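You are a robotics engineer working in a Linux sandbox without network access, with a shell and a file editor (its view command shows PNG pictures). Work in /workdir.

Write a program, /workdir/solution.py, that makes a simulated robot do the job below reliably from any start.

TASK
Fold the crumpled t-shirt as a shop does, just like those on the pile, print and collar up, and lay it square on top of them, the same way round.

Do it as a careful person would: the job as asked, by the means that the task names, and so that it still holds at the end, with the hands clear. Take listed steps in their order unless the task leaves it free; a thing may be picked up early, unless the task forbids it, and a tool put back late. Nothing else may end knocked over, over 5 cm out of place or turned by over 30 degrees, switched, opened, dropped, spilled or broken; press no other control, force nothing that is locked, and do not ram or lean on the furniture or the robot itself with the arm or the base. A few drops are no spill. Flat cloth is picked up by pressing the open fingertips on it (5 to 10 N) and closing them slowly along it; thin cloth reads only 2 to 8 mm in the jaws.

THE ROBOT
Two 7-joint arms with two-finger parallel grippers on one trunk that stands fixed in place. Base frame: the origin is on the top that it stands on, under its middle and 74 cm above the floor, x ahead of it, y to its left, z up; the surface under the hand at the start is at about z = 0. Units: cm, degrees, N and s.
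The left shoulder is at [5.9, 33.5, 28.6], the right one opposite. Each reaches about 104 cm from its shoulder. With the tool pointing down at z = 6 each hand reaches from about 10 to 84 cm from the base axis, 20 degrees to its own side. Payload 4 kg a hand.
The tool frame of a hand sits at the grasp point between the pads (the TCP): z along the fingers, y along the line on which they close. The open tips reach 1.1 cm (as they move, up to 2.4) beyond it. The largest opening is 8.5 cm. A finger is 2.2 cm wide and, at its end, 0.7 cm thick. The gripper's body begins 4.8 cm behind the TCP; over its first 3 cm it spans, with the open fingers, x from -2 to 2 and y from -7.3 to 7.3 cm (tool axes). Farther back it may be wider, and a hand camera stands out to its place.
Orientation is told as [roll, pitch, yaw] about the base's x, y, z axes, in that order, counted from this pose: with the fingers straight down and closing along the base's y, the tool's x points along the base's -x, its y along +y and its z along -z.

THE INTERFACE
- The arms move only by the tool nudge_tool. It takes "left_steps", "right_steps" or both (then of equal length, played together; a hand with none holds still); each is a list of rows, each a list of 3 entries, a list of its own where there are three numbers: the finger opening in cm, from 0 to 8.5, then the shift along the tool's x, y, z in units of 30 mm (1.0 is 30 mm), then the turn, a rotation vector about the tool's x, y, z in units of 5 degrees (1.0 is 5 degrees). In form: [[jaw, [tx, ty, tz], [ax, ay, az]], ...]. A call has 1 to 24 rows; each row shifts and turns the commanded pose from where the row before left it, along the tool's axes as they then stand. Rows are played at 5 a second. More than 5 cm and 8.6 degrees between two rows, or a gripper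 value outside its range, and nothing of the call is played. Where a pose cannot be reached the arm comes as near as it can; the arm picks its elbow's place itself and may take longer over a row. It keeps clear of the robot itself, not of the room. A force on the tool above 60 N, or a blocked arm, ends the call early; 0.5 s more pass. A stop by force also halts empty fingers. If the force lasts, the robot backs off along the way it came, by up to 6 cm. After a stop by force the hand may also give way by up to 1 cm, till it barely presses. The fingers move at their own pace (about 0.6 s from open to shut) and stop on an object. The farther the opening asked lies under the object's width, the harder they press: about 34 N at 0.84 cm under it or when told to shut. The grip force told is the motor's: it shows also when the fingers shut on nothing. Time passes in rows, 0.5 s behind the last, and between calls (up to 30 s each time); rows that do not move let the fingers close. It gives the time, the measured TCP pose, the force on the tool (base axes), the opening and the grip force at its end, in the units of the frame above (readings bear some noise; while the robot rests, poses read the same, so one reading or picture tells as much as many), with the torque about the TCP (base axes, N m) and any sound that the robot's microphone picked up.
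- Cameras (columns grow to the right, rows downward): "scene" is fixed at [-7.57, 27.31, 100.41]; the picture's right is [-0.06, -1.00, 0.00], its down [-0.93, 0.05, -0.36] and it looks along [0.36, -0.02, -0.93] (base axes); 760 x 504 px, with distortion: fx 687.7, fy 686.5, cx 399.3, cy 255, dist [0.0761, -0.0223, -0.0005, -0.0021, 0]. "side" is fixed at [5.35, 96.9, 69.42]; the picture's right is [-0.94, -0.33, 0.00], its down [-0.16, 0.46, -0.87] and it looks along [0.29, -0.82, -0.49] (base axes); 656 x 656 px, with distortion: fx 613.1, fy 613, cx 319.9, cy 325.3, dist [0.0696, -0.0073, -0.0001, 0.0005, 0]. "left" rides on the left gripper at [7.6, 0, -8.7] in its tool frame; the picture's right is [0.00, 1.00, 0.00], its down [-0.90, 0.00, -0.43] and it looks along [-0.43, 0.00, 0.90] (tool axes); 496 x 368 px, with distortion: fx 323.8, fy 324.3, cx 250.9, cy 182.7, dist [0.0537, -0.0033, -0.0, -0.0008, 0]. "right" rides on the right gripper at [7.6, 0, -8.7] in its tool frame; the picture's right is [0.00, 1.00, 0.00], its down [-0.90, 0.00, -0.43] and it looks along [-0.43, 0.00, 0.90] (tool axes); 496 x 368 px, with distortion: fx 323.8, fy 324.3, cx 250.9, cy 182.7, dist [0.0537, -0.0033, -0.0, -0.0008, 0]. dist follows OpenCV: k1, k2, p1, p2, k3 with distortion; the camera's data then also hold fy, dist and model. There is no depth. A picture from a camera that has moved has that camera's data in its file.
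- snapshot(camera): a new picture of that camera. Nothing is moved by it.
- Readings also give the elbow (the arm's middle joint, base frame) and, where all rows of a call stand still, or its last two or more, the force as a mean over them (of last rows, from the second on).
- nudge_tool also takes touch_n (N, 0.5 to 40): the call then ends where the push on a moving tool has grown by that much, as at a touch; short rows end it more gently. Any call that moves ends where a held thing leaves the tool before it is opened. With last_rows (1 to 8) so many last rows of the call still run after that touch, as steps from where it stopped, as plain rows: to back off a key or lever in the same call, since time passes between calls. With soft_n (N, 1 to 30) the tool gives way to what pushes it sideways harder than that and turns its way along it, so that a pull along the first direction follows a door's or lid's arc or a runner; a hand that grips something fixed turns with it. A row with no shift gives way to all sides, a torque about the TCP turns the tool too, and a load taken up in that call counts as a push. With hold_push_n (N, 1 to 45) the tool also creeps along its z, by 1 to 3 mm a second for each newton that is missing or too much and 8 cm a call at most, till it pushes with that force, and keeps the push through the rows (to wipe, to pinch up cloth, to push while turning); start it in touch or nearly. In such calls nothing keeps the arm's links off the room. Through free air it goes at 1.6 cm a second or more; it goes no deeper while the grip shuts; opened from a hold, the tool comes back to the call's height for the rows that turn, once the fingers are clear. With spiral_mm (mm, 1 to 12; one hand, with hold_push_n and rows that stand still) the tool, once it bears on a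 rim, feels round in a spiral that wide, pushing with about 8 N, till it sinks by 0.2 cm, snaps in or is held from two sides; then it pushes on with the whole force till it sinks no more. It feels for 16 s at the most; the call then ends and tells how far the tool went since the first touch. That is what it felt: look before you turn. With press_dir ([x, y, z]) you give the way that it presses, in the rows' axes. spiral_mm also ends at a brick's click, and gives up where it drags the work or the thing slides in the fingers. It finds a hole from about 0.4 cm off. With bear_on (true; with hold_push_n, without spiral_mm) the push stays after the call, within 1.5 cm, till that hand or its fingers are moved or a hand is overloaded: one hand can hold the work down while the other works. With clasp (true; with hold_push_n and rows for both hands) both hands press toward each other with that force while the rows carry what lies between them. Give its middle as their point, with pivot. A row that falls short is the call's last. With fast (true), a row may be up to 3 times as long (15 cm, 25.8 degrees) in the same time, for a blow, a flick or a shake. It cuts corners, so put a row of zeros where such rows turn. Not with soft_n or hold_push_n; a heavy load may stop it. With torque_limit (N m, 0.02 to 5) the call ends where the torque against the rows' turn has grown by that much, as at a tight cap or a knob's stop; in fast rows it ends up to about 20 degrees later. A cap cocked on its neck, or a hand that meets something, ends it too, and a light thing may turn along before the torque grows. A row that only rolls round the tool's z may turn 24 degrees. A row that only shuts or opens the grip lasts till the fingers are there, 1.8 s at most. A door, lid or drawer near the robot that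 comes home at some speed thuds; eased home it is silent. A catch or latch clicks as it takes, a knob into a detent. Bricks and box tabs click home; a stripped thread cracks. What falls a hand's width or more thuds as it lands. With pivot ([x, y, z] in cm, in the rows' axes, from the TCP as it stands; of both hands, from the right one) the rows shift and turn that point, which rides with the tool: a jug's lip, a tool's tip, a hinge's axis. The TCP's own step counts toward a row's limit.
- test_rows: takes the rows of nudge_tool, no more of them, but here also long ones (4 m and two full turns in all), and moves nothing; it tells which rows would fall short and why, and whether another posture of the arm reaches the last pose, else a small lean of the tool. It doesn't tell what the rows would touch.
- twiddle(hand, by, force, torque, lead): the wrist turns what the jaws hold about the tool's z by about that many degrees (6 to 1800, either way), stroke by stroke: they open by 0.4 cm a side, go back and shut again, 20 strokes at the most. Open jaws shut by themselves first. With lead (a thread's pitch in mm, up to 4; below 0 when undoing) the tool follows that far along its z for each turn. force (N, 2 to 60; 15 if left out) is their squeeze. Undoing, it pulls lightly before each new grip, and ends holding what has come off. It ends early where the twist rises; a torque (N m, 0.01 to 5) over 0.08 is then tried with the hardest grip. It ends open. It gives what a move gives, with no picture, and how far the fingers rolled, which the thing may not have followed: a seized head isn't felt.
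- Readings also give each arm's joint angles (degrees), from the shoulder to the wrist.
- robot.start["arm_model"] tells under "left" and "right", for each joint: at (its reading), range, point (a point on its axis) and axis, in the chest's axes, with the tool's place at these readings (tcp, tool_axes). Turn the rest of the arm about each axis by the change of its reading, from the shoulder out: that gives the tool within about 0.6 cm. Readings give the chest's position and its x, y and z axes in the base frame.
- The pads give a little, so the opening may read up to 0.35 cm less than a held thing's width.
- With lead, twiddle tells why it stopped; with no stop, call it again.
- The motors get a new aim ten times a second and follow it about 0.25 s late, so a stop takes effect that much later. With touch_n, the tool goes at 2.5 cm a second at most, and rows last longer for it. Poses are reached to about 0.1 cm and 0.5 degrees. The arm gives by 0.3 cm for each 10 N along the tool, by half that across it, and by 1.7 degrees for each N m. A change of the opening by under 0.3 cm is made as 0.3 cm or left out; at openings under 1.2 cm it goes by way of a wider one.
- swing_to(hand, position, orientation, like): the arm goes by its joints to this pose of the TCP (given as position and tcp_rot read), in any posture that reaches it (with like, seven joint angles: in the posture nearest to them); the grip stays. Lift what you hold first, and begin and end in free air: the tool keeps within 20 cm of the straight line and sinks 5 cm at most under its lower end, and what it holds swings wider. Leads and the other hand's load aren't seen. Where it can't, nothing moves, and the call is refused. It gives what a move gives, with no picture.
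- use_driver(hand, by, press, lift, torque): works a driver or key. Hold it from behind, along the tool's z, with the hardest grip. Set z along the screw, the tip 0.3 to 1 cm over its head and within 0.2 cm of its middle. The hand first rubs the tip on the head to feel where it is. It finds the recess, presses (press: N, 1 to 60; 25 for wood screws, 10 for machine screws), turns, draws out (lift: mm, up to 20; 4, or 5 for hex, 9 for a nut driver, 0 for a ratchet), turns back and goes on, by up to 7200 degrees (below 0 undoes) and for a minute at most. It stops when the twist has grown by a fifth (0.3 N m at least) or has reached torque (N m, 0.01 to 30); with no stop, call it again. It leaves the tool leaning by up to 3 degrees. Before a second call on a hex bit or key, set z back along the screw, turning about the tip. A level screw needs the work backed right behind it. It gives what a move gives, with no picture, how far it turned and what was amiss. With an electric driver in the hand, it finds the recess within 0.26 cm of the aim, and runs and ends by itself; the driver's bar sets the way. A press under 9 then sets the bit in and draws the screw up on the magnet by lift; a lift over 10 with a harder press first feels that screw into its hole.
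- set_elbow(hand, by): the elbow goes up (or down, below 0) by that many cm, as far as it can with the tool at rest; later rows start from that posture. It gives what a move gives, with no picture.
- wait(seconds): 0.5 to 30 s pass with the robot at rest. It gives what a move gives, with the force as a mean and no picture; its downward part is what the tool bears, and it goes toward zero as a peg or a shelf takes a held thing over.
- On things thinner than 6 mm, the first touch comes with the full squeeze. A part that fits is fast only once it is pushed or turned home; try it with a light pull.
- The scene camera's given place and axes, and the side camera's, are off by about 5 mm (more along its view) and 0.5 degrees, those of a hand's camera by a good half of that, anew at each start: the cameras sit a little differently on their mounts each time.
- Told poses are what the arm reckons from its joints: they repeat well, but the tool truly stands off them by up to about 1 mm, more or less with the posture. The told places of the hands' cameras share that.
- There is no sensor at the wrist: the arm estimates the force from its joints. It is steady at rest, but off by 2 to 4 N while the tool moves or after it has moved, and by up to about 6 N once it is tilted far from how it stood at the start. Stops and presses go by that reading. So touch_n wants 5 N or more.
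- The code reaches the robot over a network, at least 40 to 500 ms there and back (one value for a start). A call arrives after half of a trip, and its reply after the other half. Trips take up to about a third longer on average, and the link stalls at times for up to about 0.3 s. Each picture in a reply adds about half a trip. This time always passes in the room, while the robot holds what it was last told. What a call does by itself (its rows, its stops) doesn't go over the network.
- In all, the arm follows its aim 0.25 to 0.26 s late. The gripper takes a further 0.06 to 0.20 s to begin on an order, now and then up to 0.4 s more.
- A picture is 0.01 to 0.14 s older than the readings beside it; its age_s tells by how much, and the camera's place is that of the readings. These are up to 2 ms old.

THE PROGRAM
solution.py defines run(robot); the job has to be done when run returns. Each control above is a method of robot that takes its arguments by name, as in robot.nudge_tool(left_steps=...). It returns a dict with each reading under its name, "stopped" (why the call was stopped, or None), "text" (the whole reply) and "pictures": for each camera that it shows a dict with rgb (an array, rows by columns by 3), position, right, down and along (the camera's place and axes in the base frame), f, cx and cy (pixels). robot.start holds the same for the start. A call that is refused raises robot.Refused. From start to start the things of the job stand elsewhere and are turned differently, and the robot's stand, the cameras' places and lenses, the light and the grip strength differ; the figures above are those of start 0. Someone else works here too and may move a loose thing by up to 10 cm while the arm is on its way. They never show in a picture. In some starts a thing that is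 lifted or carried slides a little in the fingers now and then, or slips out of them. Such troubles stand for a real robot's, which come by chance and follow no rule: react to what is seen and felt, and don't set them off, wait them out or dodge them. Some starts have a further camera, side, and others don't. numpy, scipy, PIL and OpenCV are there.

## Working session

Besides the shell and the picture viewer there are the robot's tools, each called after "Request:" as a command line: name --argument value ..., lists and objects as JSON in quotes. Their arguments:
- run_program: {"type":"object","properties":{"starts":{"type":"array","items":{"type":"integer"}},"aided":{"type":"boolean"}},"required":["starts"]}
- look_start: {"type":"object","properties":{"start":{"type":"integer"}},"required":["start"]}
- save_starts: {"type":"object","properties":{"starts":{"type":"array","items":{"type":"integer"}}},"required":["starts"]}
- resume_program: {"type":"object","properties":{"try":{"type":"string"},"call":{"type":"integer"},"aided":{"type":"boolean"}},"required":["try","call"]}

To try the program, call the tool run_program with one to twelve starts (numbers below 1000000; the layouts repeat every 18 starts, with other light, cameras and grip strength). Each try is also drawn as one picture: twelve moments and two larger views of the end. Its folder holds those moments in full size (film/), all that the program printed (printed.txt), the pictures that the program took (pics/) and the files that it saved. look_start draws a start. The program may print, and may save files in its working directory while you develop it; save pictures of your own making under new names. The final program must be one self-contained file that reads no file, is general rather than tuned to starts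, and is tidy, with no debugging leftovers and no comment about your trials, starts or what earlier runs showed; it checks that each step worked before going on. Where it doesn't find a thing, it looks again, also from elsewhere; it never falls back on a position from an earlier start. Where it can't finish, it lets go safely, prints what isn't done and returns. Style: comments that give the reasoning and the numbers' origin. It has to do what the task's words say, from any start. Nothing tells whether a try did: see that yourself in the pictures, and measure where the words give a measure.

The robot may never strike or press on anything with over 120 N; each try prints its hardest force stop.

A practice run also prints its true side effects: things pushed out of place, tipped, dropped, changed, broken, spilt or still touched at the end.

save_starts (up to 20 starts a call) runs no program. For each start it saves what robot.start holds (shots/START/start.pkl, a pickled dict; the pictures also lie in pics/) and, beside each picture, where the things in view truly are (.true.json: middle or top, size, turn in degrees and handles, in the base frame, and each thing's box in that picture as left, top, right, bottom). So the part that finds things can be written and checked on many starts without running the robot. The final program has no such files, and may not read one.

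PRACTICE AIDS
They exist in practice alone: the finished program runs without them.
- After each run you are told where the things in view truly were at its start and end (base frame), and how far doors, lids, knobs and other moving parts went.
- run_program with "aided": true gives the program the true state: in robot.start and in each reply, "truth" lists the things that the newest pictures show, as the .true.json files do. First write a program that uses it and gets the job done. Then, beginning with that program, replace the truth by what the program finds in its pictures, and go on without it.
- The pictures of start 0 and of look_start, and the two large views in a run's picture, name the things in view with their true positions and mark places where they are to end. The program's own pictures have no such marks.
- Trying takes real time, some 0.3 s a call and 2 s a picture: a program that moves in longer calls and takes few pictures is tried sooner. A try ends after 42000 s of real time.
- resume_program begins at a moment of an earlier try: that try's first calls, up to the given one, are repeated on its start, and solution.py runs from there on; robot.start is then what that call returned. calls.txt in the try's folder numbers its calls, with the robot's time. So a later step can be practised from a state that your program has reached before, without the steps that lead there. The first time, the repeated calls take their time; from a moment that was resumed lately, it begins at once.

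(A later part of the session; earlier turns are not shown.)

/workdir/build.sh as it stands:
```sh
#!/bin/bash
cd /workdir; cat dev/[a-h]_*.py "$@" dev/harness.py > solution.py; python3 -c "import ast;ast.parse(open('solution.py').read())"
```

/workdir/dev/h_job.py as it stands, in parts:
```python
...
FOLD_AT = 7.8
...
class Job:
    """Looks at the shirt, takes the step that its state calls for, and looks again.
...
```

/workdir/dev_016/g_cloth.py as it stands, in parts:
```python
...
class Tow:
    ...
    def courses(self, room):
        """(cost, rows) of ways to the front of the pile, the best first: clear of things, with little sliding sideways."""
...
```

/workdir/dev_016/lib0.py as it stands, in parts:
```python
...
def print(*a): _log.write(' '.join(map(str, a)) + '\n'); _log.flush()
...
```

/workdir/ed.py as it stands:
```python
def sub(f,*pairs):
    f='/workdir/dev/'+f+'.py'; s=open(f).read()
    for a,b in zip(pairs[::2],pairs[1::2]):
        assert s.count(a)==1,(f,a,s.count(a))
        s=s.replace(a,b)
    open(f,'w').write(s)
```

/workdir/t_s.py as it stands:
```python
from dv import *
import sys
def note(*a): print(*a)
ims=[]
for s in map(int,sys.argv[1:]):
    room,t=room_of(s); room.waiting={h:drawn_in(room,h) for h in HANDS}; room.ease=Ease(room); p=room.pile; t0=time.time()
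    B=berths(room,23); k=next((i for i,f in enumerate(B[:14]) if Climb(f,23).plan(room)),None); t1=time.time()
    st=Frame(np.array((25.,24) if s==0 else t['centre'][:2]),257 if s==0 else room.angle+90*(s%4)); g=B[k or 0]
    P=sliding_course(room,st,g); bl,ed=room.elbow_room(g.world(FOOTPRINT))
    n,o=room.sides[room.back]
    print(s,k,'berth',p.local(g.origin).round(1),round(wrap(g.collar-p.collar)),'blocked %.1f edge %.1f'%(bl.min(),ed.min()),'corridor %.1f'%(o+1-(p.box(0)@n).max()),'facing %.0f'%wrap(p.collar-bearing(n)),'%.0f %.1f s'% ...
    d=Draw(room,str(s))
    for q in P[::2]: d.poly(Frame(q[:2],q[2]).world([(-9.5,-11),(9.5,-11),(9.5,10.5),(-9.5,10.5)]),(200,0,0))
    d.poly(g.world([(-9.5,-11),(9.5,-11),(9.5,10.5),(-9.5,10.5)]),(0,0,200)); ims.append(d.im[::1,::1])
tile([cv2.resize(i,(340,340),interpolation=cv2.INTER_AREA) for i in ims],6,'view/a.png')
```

```bash
cd /workdir && cat > dev/x4.py <<'EOF'


def note(*a): print(*a)
_n = [0]
_look = Job.look
_PILES = {0: (20, -14), 1: (36, -45), 2: (16, -53), 3: (29, -36), 4: (18, -52), 5: (28, -26), 6: (28, -33), 7: (28, -14), 8: (41, -28), 9: (27, -42), 10: (36, -43), 11: (52, -43), 12: (26, -39), 13: (38, -44), 14: (1, 52), 15: (16, -60), 16: (38, -35), 17: (26, -15)}
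_COLLARS = {}
def _once(owner, name, value):
    old = getattr(owner, name) if owner else globals()[name]
    def put(f): setattr(owner, name, f) if owner else globals().__setitem__(name, f)
    def forced(*a):
        real = old(*a); _once.calls += 1
        if _once.calls >= (2 if owner else 1): put(old)
        print('FORCED instead of', real); return value
    _once.calls = 0; put(forced)
def _logged(self, points):
    shirt = _look(self, points)
    if _n[0] == 0:
        layout = min(_PILES, key=lambda k: np.linalg.norm(self.room.pile.centre - _PILES[k])); print('LAYOUT', layout)
        flag = FLAGS.get(layout)
        if flag == 'one': Job.CLIMBS = (OneHandClimb,)
        if flag == 'refold': _once(Packet, 'fault', 'forced')
        if flag == 'redo': _once(None, 'fault_on_pile', 'forced')
    t = [t for t in self.arms.robot.truth or [] if 'neck' in t]
    print('SEE', _n[0], 'area %.0f blue %.0f' % (shirt.area, shirt.blue.sum() / 16), t and [t[0][k] for k in ('lies_open', 'own_corners', 'neck', 'top_z')]); _n[0] += 1
    return shirt
Job.look = _logged
Job.ROUNDS = 19
FLAGS = {17: 'one', 12: 'refold', 5: 'redo'}
_job = run
def run(robot):
    _job(robot)
    print('SEE end', robot.truth)
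EOF
./build.sh dev/x4.py; (OMP_NUM_THREADS=1 python3 dry.py 17 12 0 2 15 > /tmp/d1.txt 2>&1 &  OMP_NUM_THREADS=1 timeout 500 python3 dry.py 14 5 7 > /tmp/d2.txt 2>&1; wait); cat /tmp/d1.txt /tmp/d2.txt | cut -c1-140
```

```text
LAYOUT 17
LAY tip cost 0.6 [51. 21.] 14 flip False ['right'] strain 0.2 slack 1.4
LAY pair cost 0.3 [45. 21.] 344 flip True ['left', 'right'] strain 0.1 slack 1.2
LAY shoulders cost 2.6 [36. 36.] 89 flip False ['right', 'left'] strain 2.6 slack 1.3
LAY fold cost 1.7 [45. 36.] 14 flip False ['left', 'right'] strain 0.8 slack 0.9
TUCK ['left', 'right'] strain 1.9 slack 1.2
TUCK ['right', 'left'] strain 0.9 slack 1.0
SLIDE left 16 [  0. -10. 119.] 16 [[36.0, 40.0, 104.0], [41.0, 28.0, 109.0], [45.0, 17.0, 85.0], [47.0, 5.0, 37.0]]
CLIMB ['left'] strain 0.0 slack 2.9 [[[-0.0, -0.0], [0.0, 0.0]]]
== 17 17 s
LAYOUT 12
LAY tip cost 0.0 [42. 18.] 90 flip False ['right'] strain 0.0 slack 1.3
LAY pair cost 0.0 [48. 30.] 0 flip True ['left', 'right'] strain 0.0 slack 2.5
LAY shoulders cost 1.9 [36. 30.] 90 flip False ['right', 'left'] strain 1.9 slack 1.0
LAY fold cost 2.2 [48.  9.] 15 flip False ['left', 'right'] strain 1.2 slack 2.5
TUCK ['left', 'right'] strain 2.4 slack 1.2
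TUCK ['left', 'right'] strain 1.5 slack 1.8
FORCED instead of None
FORCED instead of None
LAY shoulders cost 1.6 [36. 30.] 90 flip False ['right', 'left'] strain 2.6 slack 1.0
LAY fold cost 2.2 [48.  9.] 15 flip False ['left', 'right'] strain 1.2 slack 2.6
TUCK ['left', 'right'] strain 2.4 slack 1.2
TUCK ['left', 'right'] strain 1.5 slack 1.8
SLIDE right 17 [  0.   0. 150.] 17 [[39.0, 13.0, 105.0], [44.0, 1.0, 77.0], [46.0, -11.0, 33.0], [51.0, -23.0, 9.0], [53.0, -34.0, 9.0]]
CLIMB ['left', 'right'] strain 7.4 slack 0.8 [[[1.0, 8.0], [27.0, 9.0]], [[-0.0, 0.0], [0.0, -18.0]]]
== 12 36 s
LAYOUT 0
LAY tip cost 0.9 [48. 30.] 30 flip False ['right'] strain 0.6 slack 1.7
LAY pair cost 0.3 [48. 30.] 0 flip True ['left', 'right'] strain 0.3 slack 1.0
LAY shoulders cost 3.5 [36. 33.] 75 flip False ['right', 'left'] strain 2.7 slack 1.3
LAY fold cost 2.8 [45. 36.] 15 flip False ['left', 'right'] strain 1.3 slack 1.0
TUCK ['left', 'right'] strain 2.0 slack 1.1
TUCK ['right', 'left'] strain 0.9 slack 1.0
SLIDE right 22 [ -0. -20. 105.] 29 [[36.0, 40.0, 105.0], [32.0, 29.0, 102.0], [39.0, 14.0, 102.0], [46.0, -0.0, 102.0], [47.0, -13.0, 86.0],
SLIDE right 8 [  0.   0. 114.] 8 [[44.0, -28.0, 54.0], [45.0, -31.0, 6.0]]
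CLIMB ['left', 'right'] strain 4.7 slack 0.9 [[[-0.0, -0.0], [9.0, 18.0]], [[-1.0, -16.0], [0.0, 18.0]]]
== 0 28 s
LAYOUT 2
LAY tip cost 0.1 [48. 33.] 60 flip False ['left'] strain 0.0 slack 2.5
LAY pair cost 0.0 [51.  0.] 0 flip True ['left', 'right'] strain 0.0 slack 1.3
LAY shoulders cost 1.2 [30. 12.] 105 flip False ['right', 'left'] strain 0.6 slack 1.2
LAY fold cost 2.2 [48. -9.] 345 flip False ['left', 'right'] strain 1.2 slack 1.8
TUCK ['left', 'right'] strain 2.4 slack 1.3
TUCK ['left', 'right'] strain 1.0 slack 2.2
SLIDE right 19 [  0.   0. 120.] 19 [[42.0, -1.0, 75.0], [45.0, -13.0, 33.0], [44.0, -25.0, -3.0], [43.0, -37.0, -3.0], [43.0, -49.0, -3.0]]
CLIMB ['left', 'right'] strain 14.2 slack 0.2 [[[12.0, 38.0], [36.0, 27.0]], [[0.0, 0.0], [-9.0, 0.0]]]
== 2 26 s
LAYOUT 15
LAY tip cost 0.1 [45. 33.] 60 flip False ['left'] strain 0.0 slack 2.0
LAY pair cost 0.0 [48. -3.] 345 flip True ['left', 'right'] strain 0.0 slack 1.9
LAY shoulders cost 1.1 [36. 30.] 90 flip False ['right', 'left'] strain 1.4 slack 1.1
LAY fold cost 1.5 [51.  3.] 345 flip False ['left', 'right'] strain 1.3 slack 1.1
TUCK ['left', 'right'] strain 1.2 slack 1.4
TUCK ['left', 'right'] strain 1.1 slack 1.4
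SLIDE right 25 [  0.   0. 120.] 25 [[45.0, 11.0, 75.0], [47.0, -4.0, 38.0], [50.0, -17.0, 10.0], [50.0, -30.0, -6.0], [48.0, -42.0, -10.0], 
CLIMB ['left', 'right'] strain 13.5 slack 0.8 [[[2.0, 48.0], [27.0, 36.0]], [[0.0, 0.0], [-9.0, 0.0]]]
== 15 24 s
LAYOUT 14
LAY tip cost 7.9 [12. 18.] 0 flip False ['left'] strain 4.5 slack 0.6
LAY pair cost 43.6 [9. 0.] 210 flip True ['right', 'left'] strain 7.2 slack 0.7
LAY shoulders cost 38.2 [27. -6.] 300 flip False ['left', 'right'] strain 1.2 slack 1.2
LAY fold cost 38.8 [9. 6.] 180 flip False ['right', 'left'] strain 9.4 slack 0.7
TUCK ['right', 'left'] strain 2.4 slack 0.9
TUCK ['left', 'right'] strain 2.2 slack 1.0
SLIDE right 24 [   0.  -30. -105.] 36 [[17.0, 0.0, 270.0], [19.0, 12.0, 260.0], [15.0, 14.0, 212.0], [15.0, 14.0, 168.0], [4.0, 17.0, 164.0]
SLIDE left 6 [ -0. -30.  71.] 13 [[-17.0, 22.0, 176.0], [-25.0, 35.0, 188.0], [-26.0, 47.0, 184.0], [-25.0, 60.0, 164.0]]
SLIDE left 8 [  0. -10. -97.] 8 [[-26.0, 38.0, 188.0], [-27.0, 51.0, 180.0]]
CLIMB ['left'] strain 3.2 slack 0.6 [[[-8.0, 2.0], [-36.0, 9.0]]]
== 14 91 s
LAYOUT 5
LAY tip cost 0.3 [42. 27.] 89 flip False ['right'] strain 0.0 slack 1.1
LAY pair cost 0.1 [51. 30.] -1 flip True ['left', 'right'] strain 0.2 slack 1.7
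LAY shoulders cost 1.4 [36. 30.] 89 flip False ['right', 'left'] strain 1.6 slack 1.4
LAY fold cost 1.7 [45. 36.] 14 flip False ['left', 'right'] strain 0.8 slack 0.9
TUCK ['left', 'right'] strain 1.9 slack 1.2
TUCK ['right', 'left'] strain 0.9 slack 1.0
SLIDE right 24 [   0.   20. -136.] 24 [[36.0, 40.0, 104.0], [33.0, 27.0, 100.0], [40.0, 14.0, 64.0], [47.0, 1.0, 28.0], [51.0, -12.0, 16.0],
CLIMB ['left', 'right'] strain 14.1 slack 0.8 [[[3.0, 7.0], [27.0, 45.0]], [[-2.0, -16.0], [27.0, 9.0]]]
FORCED instead of None
CLIMB ['left', 'right'] strain 14.1 slack 0.8 [[[3.0, 7.0], [27.0, 45.0]], [[-2.0, -16.0], [27.0, 9.0]]]
== 5 31 s
LAYOUT 7
LAY tip cost 0.9 [48. 30.] 30 flip False ['right'] strain 0.4 slack 1.8
LAY pair cost 0.2 [45. 24.] 345 flip True ['left', 'right'] strain 0.2 slack 1.5
LAY side cost 5.5 [12. 36.] 195 flip False ['left', 'right'] strain 5.2 slack 1.1
LAY fold cost 1.9 [45. 36.] 15 flip False ['left', 'right'] strain 1.0 slack 1.8
TUCK ['left', 'right'] strain 2.0 slack 1.1
TUCK ['right', 'left'] strain 0.8 slack 1.2
SLIDE right 22 [  0. -30. 105.] 29 [[36.0, 40.0, 105.0], [43.0, 30.0, 110.0], [46.0, 13.0, 110.0], [51.0, -1.0, 106.0], [53.0, -17.0, 90.0],
SLIDE right 8 [  0.   0. 125.] 8 [[48.0, -31.0, 50.0], [49.0, -36.0, 2.0]]
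CLIMB ['left', 'right'] strain 2.4 slack 0.8 [[[6.0, 5.0], [0.0, 18.0]], [[0.0, 0.0], [0.0, 9.0]]]
== 7 30 s
```

```bash
cd /workdir
./build.sh dev/x4.py
```

```text
(no output)
```

Request:
run_program --starts '[18,19,20,23,25,26,30,31,32,33,34,35]' --aided true

```text
start 18: the program ran to its end; ended at 363 s after 109 calls; force stops 0; side effects: none; picture: runs/024_start18/film.png
truly, at the start (base frame, cm): teal t-shirt middle [16.8, 13.5, 2.6], its own corners (two of the hem, then the upper outer ends) [[18.7, 13.1, 0.1], [14.5, 18.3, 0.1], [11.8, 21.6, 0.5], [24.4, 7.2, 0.1]], the middle of its top edge [15.2, 24.9, 0.1], 24% lying open; folded teal t-shirt middle [20.2, -14.3, 5.2], turned -108.0 degrees; folded teal t-shirt middle [19.9, -14.6, 3.1], turned -107.0 degrees; folded teal t-shirt middle [20.3, -15.1, 1.0], turned -109.0 degrees
truly, at the end (base frame, cm): teal t-shirt middle [19.0, -12.9, 7.6], its own corners (two of the hem, then the upper outer ends) [[27.8, -10.8, 7.2], [25.1, -22.9, 7.6], [23.2, -19.7, 7.6], [22.3, -17.0, 7.4]], the middle of its top edge [29.0, -16.4, 6.5], 27% lying open; folded teal t-shirt middle [20.2, -14.3, 5.2], turned -108.0 degrees; folded teal t-shirt middle [19.9, -14.6, 3.1], turned -107.0 degrees; folded teal t-shirt middle [20.3, -15.1, 1.0], turned -109.0 degrees

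start 19: the program ran to its end; ended at 354 s after 117 calls; force stops 0; side effects: none; picture: runs/024_start19/film.png
truly, at the start (base frame, cm): teal t-shirt middle [24.6, -16.5, 2.6], its own corners (two of the hem, then the upper outer ends) [[26.2, -15.4, 0.1], [19.6, -14.8, 0.1], [15.3, -14.5, 0.5], [34.5, -15.4, 0.1]], the middle of its top edge [15.2, -9.8, 0.1], 24% lying open; folded teal t-shirt middle [35.6, -44.8, 5.2], turned -79.0 degrees; folded teal t-shirt middle [35.1, -44.7, 3.1], turned -77.0 degrees; folded teal t-shirt middle [35.8, -45.2, 1.0], turned -80.0 degrees
truly, at the end (base frame, cm): teal t-shirt middle [33.8, -44.7, 7.5], its own corners (two of the hem, then the upper outer ends) [[40.7, -37.0, 7.1], [41.6, -44.4, 7.5], [37.5, -42.8, 7.9], [35.7, -40.6, 6.8]], the middle of its top edge [44.7, -41.3, 6.4], 28% lying open; folded teal t-shirt middle [35.6, -44.8, 5.2], turned -78.0 degrees; folded teal t-shirt middle [35.1, -44.7, 3.1], turned -77.0 degrees; folded teal t-shirt middle [35.8, -45.2, 1.0], turned -80.0 degrees

start 20: the program ran to its end; ended at 836 s after 256 calls; force stops 0; side effects: none; picture: runs/024_start20/film.png
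truly, at the start (base frame, cm): teal t-shirt middle [21.7, -20.6, 2.6], its own corners (two of the hem, then the upper outer ends) [[23.5, -21.2, 0.1], [19.8, -15.6, 0.1], [17.5, -12.1, 0.5], [28.6, -27.6, 0.1]], the middle of its top edge [21.1, -9.1, 0.1], 24% lying open; folded teal t-shirt middle [15.6, -53.4, 5.2], turned -93.0 degrees; folded teal t-shirt middle [15.5, -53.6, 3.1], turned -92.0 degrees; folded teal t-shirt middle [16.0, -54.4, 1.0], turned -94.0 degrees
truly, at the end (base frame, cm): teal t-shirt middle [14.0, -52.7, 7.4], its own corners (two of the hem, then the upper outer ends) [[20.2, -48.2, 7.0], [21.0, -56.5, 7.0], [20.7, -50.2, 6.5], [18.7, -53.4, 7.1]], the middle of its top edge [27.0, -51.3, 6.4], 31% lying open; folded teal t-shirt middle [15.4, -53.3, 5.2], turned -93.0 degrees; folded teal t-shirt middle [15.4, -53.6, 3.1], turned -92.0 degrees; folded teal t-shirt middle [16.0, -54.4, 1.0], turned -94.0 degrees

start 23: the program ran to its end; ended at 757 s after 246 calls; force stops 0; side effects: none; picture: runs/024_start23/film.png
truly, at the start (base frame, cm): teal t-shirt middle [22.6, 16.6, 2.6], its own corners (two of the hem, then the upper outer ends) [[24.3, 15.9, 0.1], [21.1, 21.7, 0.1], [19.0, 25.4, 0.5], [29.0, 9.0, 0.1]], the middle of its top edge [22.9, 28.1, 0.1], 24% lying open; folded teal t-shirt middle [28.1, -26.5, 5.2], turned -98.0 degrees; folded teal t-shirt middle [27.9, -27.1, 3.1], turned -97.0 degrees
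truly, at the end (base frame, cm): teal t-shirt middle [30.3, 9.2, 0.8], its own corners (two of the hem, then the upper outer ends) [[53.6, 12.8, 0.2], [49.6, 15.7, 0.2], [18.3, 1.4, 0.1], [27.2, -6.4, 0.1]], the middle of its top edge [9.8, 9.0, 1.3], 54% lying open; folded teal t-shirt middle [28.1, -26.5, 5.2], turned -98.0 degrees; folded teal t-shirt middle [27.9, -27.1, 3.1], turned -97.0 degrees; folded teal t-shirt middle [28.4, -27.9, 1.0], turned -100.0 degrees

start 25: the program ran to its end; ended at 840 s after 263 calls; force stops 0; side effects: none; picture: runs/024_start25/film.png
truly, at the start (base frame, cm): teal t-shirt middle [20.5, 18.7, 2.6], its own corners (two of the hem, then the upper outer ends) [[21.9, 17.4, 0.1], [21.1, 24.0, 0.1], [20.5, 28.2, 0.5], [23.6, 9.4, 0.1]], the middle of its top edge [25.1, 29.3, 0.1], 24% lying open; folded teal t-shirt middle [27.6, -14.1, 5.2], turned -124.0 degrees; folded teal t-shirt middle [27.3, -13.6, 3.1], turned -122.0 degrees; folded teal t-shirt middle [27.5, -14.4, 1.0], turned -125.0 degrees
truly, at the end (base frame, cm): teal t-shirt middle [38.7, 46.3, 0.5], its own corners (two of the hem, then the upper outer ends) [[51.6, 67.6, 0.2], [22.8, 62.5, 0.2], [14.9, 36.2, 1.0], [61.4, 35.8, 0.1]], the middle of its top edge [38.2, 28.8, 0.7], 88% lying open

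start 26: the program ran to its end; ended at 920 s after 312 calls; force stops 0; side effects: none; picture: runs/024_start26/film.png
truly, at the start (base frame, cm): teal t-shirt middle [20.0, -15.1, 2.6], its own corners (two of the hem, then the upper outer ends) [[21.9, -14.6, 0.1], [15.8, -11.8, 0.1], [12.0, -10.1, 0.5], [29.6, -17.3, 0.1]], the middle of its top edge [13.5, -5.6, 0.1], 24% lying open; folded teal t-shirt middle [40.9, -27.6, 5.2], turned -15.0 degrees; folded teal t-shirt middle [41.1, -28.1, 3.1], turned -14.0 degrees; folded teal t-shirt middle [41.9, -27.7, 1.0], turned -17.0 degrees
truly, at the end (base frame, cm): teal t-shirt middle [18.4, -1.5, 0.8], its own corners (two of the hem, then the upper outer ends) [[32.5, -6.7, 1.4], [33.2, 16.9, 0.2], [36.2, -4.1, 0.1], [3.4, -17.1, 0.7]], the middle of its top edge [13.4, -15.3, 0.2], 48% lying open

start 30: the program ran to its end; ended at 897 s after 273 calls; force stops 0; side effects: none; picture: runs/024_start30/film.png
truly, at the start (base frame, cm): teal t-shirt middle [23.5, -4.0, 2.6], its own corners (two of the hem, then the upper outer ends) [[25.4, -4.4, 0.1], [21.2, 0.8, 0.1], [18.6, 4.1, 0.5], [31.1, -10.4, 0.1]], the middle of its top edge [21.9, 7.4, 0.1], 24% lying open; folded teal t-shirt middle [26.2, -38.7, 5.2], turned -81.0 degrees; folded teal t-shirt middle [26.2, -38.2, 3.1], turned -80.0 degrees
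truly, at the end (base frame, cm): teal t-shirt middle [44.2, -4.4, 1.6], its own corners (two of the hem, then the upper outer ends) [[48.6, -1.4, 0.1], [41.0, -3.5, 1.0], [46.0, -10.1, 0.8], [42.9, -8.2, 0.1]], the middle of its top edge [47.8, -16.9, 0.2], 28% lying open; folded teal t-shirt middle [26.2, -38.7, 5.2], turned -81.0 degrees; folded teal t-shirt middle [26.2, -38.2, 3.1], turned -80.0 degrees; folded teal t-shirt middle [26.9, -38.7, 1.0], turned -83.0 degrees

start 31: the program ran to its end; ended at 337 s after 104 calls; force stops 0; side effects: none; picture: runs/024_start31/film.png
truly, at the start (base frame, cm): teal t-shirt middle [23.8, -21.1, 2.6], its own corners (two of the hem, then the upper outer ends) [[25.1, -19.7, 0.1], [18.5, -20.8, 0.1], [14.3, -21.6, 0.5], [33.0, -17.6, 0.1]], the middle of its top edge [13.1, -17.0, 0.1], 24% lying open; folded teal t-shirt middle [38.2, -44.5, 5.2], turned -34.0 degrees; folded teal t-shirt middle [37.8, -44.2, 3.1], turned -33.0 degrees; folded teal t-shirt middle [38.7, -43.9, 1.0], turned -36.0 degrees
truly, at the end (base frame, cm): teal t-shirt middle [36.7, -44.9, 7.4], its own corners (two of the hem, then the upper outer ends) [[32.7, -34.3, 4.9], [44.4, -39.7, 6.7], [34.8, -36.9, 6.8], [42.8, -43.9, 8.3]], the middle of its top edge [43.4, -34.7, 6.4], 30% lying open; folded teal t-shirt middle [38.2, -44.5, 5.2], turned -34.0 degrees; folded teal t-shirt middle [37.8, -44.2, 3.1], turned -33.0 degrees; folded teal t-shirt middle [38.7, -43.9, 1.0], turned -36.0 degrees

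start 32: the program ran to its end; ended at 1199 s after 359 calls; force stops 0; side effects: club tee is still touched; picture: runs/024_start32/film.png
truly, at the start (base frame, cm): teal t-shirt middle [11.9, 15.0, 2.6], its own corners (two of the hem, then the upper outer ends) [[10.0, 15.4, 0.1], [14.2, 10.2, 0.1], [16.8, 6.9, 0.5], [4.3, 21.4, 0.1]], the middle of its top edge [13.5, 3.6, 0.1], 24% lying open
truly, at the end (base frame, cm): teal t-shirt middle [19.0, -17.2, 0.6], its own corners (two of the hem, then the upper outer ends) [[2.2, -23.7, 1.5], [27.2, -31.9, 0.6], [31.0, -12.3, -6.5], [6.7, -12.9, 2.4]], the middle of its top edge [21.8, 0.3, 0.2], 54% lying open

start 33: the program ran to its end; ended at 289 s after 46 calls; force stops 0; side effects: none; picture: runs/024_start33/film.png
truly, at the start (base frame, cm): teal t-shirt middle [22.7, -21.2, 2.6], its own corners (two of the hem, then the upper outer ends) [[24.6, -21.5, 0.1], [20.1, -16.6, 0.1], [17.2, -13.5, 0.5], [30.7, -27.0, 0.1]], the middle of its top edge [20.3, -10.0, 0.1], 24% lying open; folded teal t-shirt middle [15.6, -59.5, 5.2], turned -108.0 degrees; folded teal t-shirt middle [15.3, -59.7, 3.1], turned -107.0 degrees; folded teal t-shirt middle [15.7, -60.2, 1.0], turned -110.0 degrees
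truly, at the end (base frame, cm): teal t-shirt middle [35.8, -16.2, 0.6], its own corners (two of the hem, then the upper outer ends) [[48.7, 4.9, 1.0], [20.1, 5.8, 2.1], [17.3, -22.6, 0.5], [53.0, -23.9, 0.5]], the middle of its top edge [36.7, -34.5, 0.2], 83% lying open; folded teal t-shirt middle [15.6, -59.5, 5.2], turned -108.0 degrees; folded teal t-shirt middle [15.3, -59.7, 3.1], turned -107.0 degrees; folded teal t-shirt middle [15.7, -60.2, 1.0], turned -110.0 degrees

start 34: the program ran to its end; ended at 1002 s after 305 calls; force stops 0; side effects: none; picture: runs/024_start34/film.png
truly, at the start (base frame, cm): teal t-shirt middle [10.3, -16.1, 2.6], its own corners (two of the hem, then the upper outer ends) [[12.2, -15.8, 0.1], [6.5, -12.4, 0.1], [2.8, -10.3, 0.5], [19.6, -19.3, 0.1]], the middle of its top edge [4.8, -6.0, 0.1], 24% lying open; folded teal t-shirt middle [38.2, -35.4, 5.2], turned -12.0 degrees; folded teal t-shirt middle [38.4, -35.9, 3.1], turned -11.0 degrees; folded teal t-shirt middle [39.1, -35.4, 1.0], turned -14.0 degrees
truly, at the end (base frame, cm): teal t-shirt middle [40.9, -8.9, 1.4], its own corners (two of the hem, then the upper outer ends) [[27.3, 10.1, 1.3], [31.6, -5.7, 0.5], [47.7, -21.4, 1.0], [23.6, -11.4, 0.1]], the middle of its top edge [46.3, -9.1, 0.5], 38% lying open; folded teal t-shirt middle [38.2, -35.4, 5.2], turned -12.0 degrees; folded teal t-shirt middle [38.4, -35.9, 3.1], turned -11.0 degrees; folded teal t-shirt middle [39.1, -35.4, 1.0], turned -14.0 degrees

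start 35: the program ran to its end; ended at 437 s after 144 calls; force stops 0; side effects: none; picture: runs/024_start35/film.png
truly, at the start (base frame, cm): teal t-shirt middle [15.7, 9.0, 2.6], its own corners (two of the hem, then the upper outer ends) [[17.4, 8.0, 0.1], [15.0, 14.3, 0.1], [13.5, 18.2, 0.5], [21.0, 0.6, 0.1]], the middle of its top edge [17.6, 20.3, 0.1], 24% lying open; folded teal t-shirt middle [25.5, -15.4, 5.2], turned -65.0 degrees; folded teal t-shirt middle [25.4, -15.9, 3.1], turned -64.0 degrees; folded teal t-shirt middle [26.2, -16.1, 1.0], turned -67.0 degrees
truly, at the end (base frame, cm): teal t-shirt middle [24.1, -16.1, 8.2], its own corners (two of the hem, then the upper outer ends) [[29.6, -10.7, 7.5], [30.2, -17.6, 7.0], [29.9, -14.4, 7.8], [28.5, -16.9, 7.0]], the middle of its top edge [35.3, -10.1, 6.4], 26% lying open; folded teal t-shirt middle [25.5, -15.4, 5.2], turned -66.0 degrees; folded teal t-shirt middle [25.4, -15.9, 3.1], turned -64.0 degrees; folded teal t-shirt middle [26.2, -16.1, 1.0], turned -67.0 degrees
```

```bash
cd /workdir && ls && ls dev && wc -l dev/*.py && cat dig.sh
```

```text
big.py
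build.sh
dev
dev_016
dev_old
dig.sh
dry.py
dv.py
ed.py
endview.py
fake.py
geo.py
mkres.py
mont.py
pics
pinches.py
raw.py
runs
sheet.py
shots
show.py
solution.py
start0
t_all.py
t_c1.py
t_c2.py
t_f1.py
t_j1.py
t_k.py
t_l1.py
t_l2.py
t_lay.py
t_mask.py
t_p1.py
t_p2.py
t_p3.py
t_pile0.py
t_pr.py
t_pr2.py
t_pr3.py
t_q.py
t_room.py
t_s.py
t_sw.py
t_t1.py
t_tow.py
t_w1.py
t_w2.py
t_wall.py
t_y.py
tables.pkl
view
a_base.py
b_room.py
c_plan.py
d_arms.py
e_eyes.py
f_find.py
g_cloth.py
g_packet.py
h_job.py
harness.py
lib0.py
r_state.py
x1.py
x2.py
x3.py
x4.py
y1.py
y2.py
y3.py
y4.py
y5.py
y6.py
y_lib.py
   282 dev/a_base.py
   102 dev/b_room.py
   249 dev/c_plan.py
   112 dev/d_arms.py
    64 dev/e_eyes.py
   265 dev/f_find.py
   275 dev/g_cloth.py
   202 dev/g_packet.py
   336 dev/h_job.py
    39 dev/harness.py
    69 dev/lib0.py
    23 dev/r_state.py
    11 dev/x1.py
    36 dev/x2.py
    34 dev/x3.py
    33 dev/x4.py
    24 dev/y1.py
    45 dev/y2.py
    25 dev/y3.py
     5 dev/y4.py
    33 dev/y5.py
    22 dev/y6.py
    50 dev/y_lib.py
  2336 total
#!/bin/bash
r=$1; shift
for s in "$@"; do echo == $s $(grep -o 'real=[0-9]*' runs/${r}_start$s/log.txt | tail -1); grep -v '^   \|^SEE end\|^held True\|^  File\|^Traceb\|^$' runs/${r}_start$s/log.txt | sed 's/np.float64//g; s/\[[01]\.[0-9]*, \[\[.*//; s/\(FOLD?.*skew [0-9.]*\).*/\1/; s/strain/st/; s/slack/sl/; s/.left./L/; s/.right./R/' | cut -c1-150 | awk '/^SEE/{printf "\n"} {printf "%s | ", $0} END{print ""}'; done
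```

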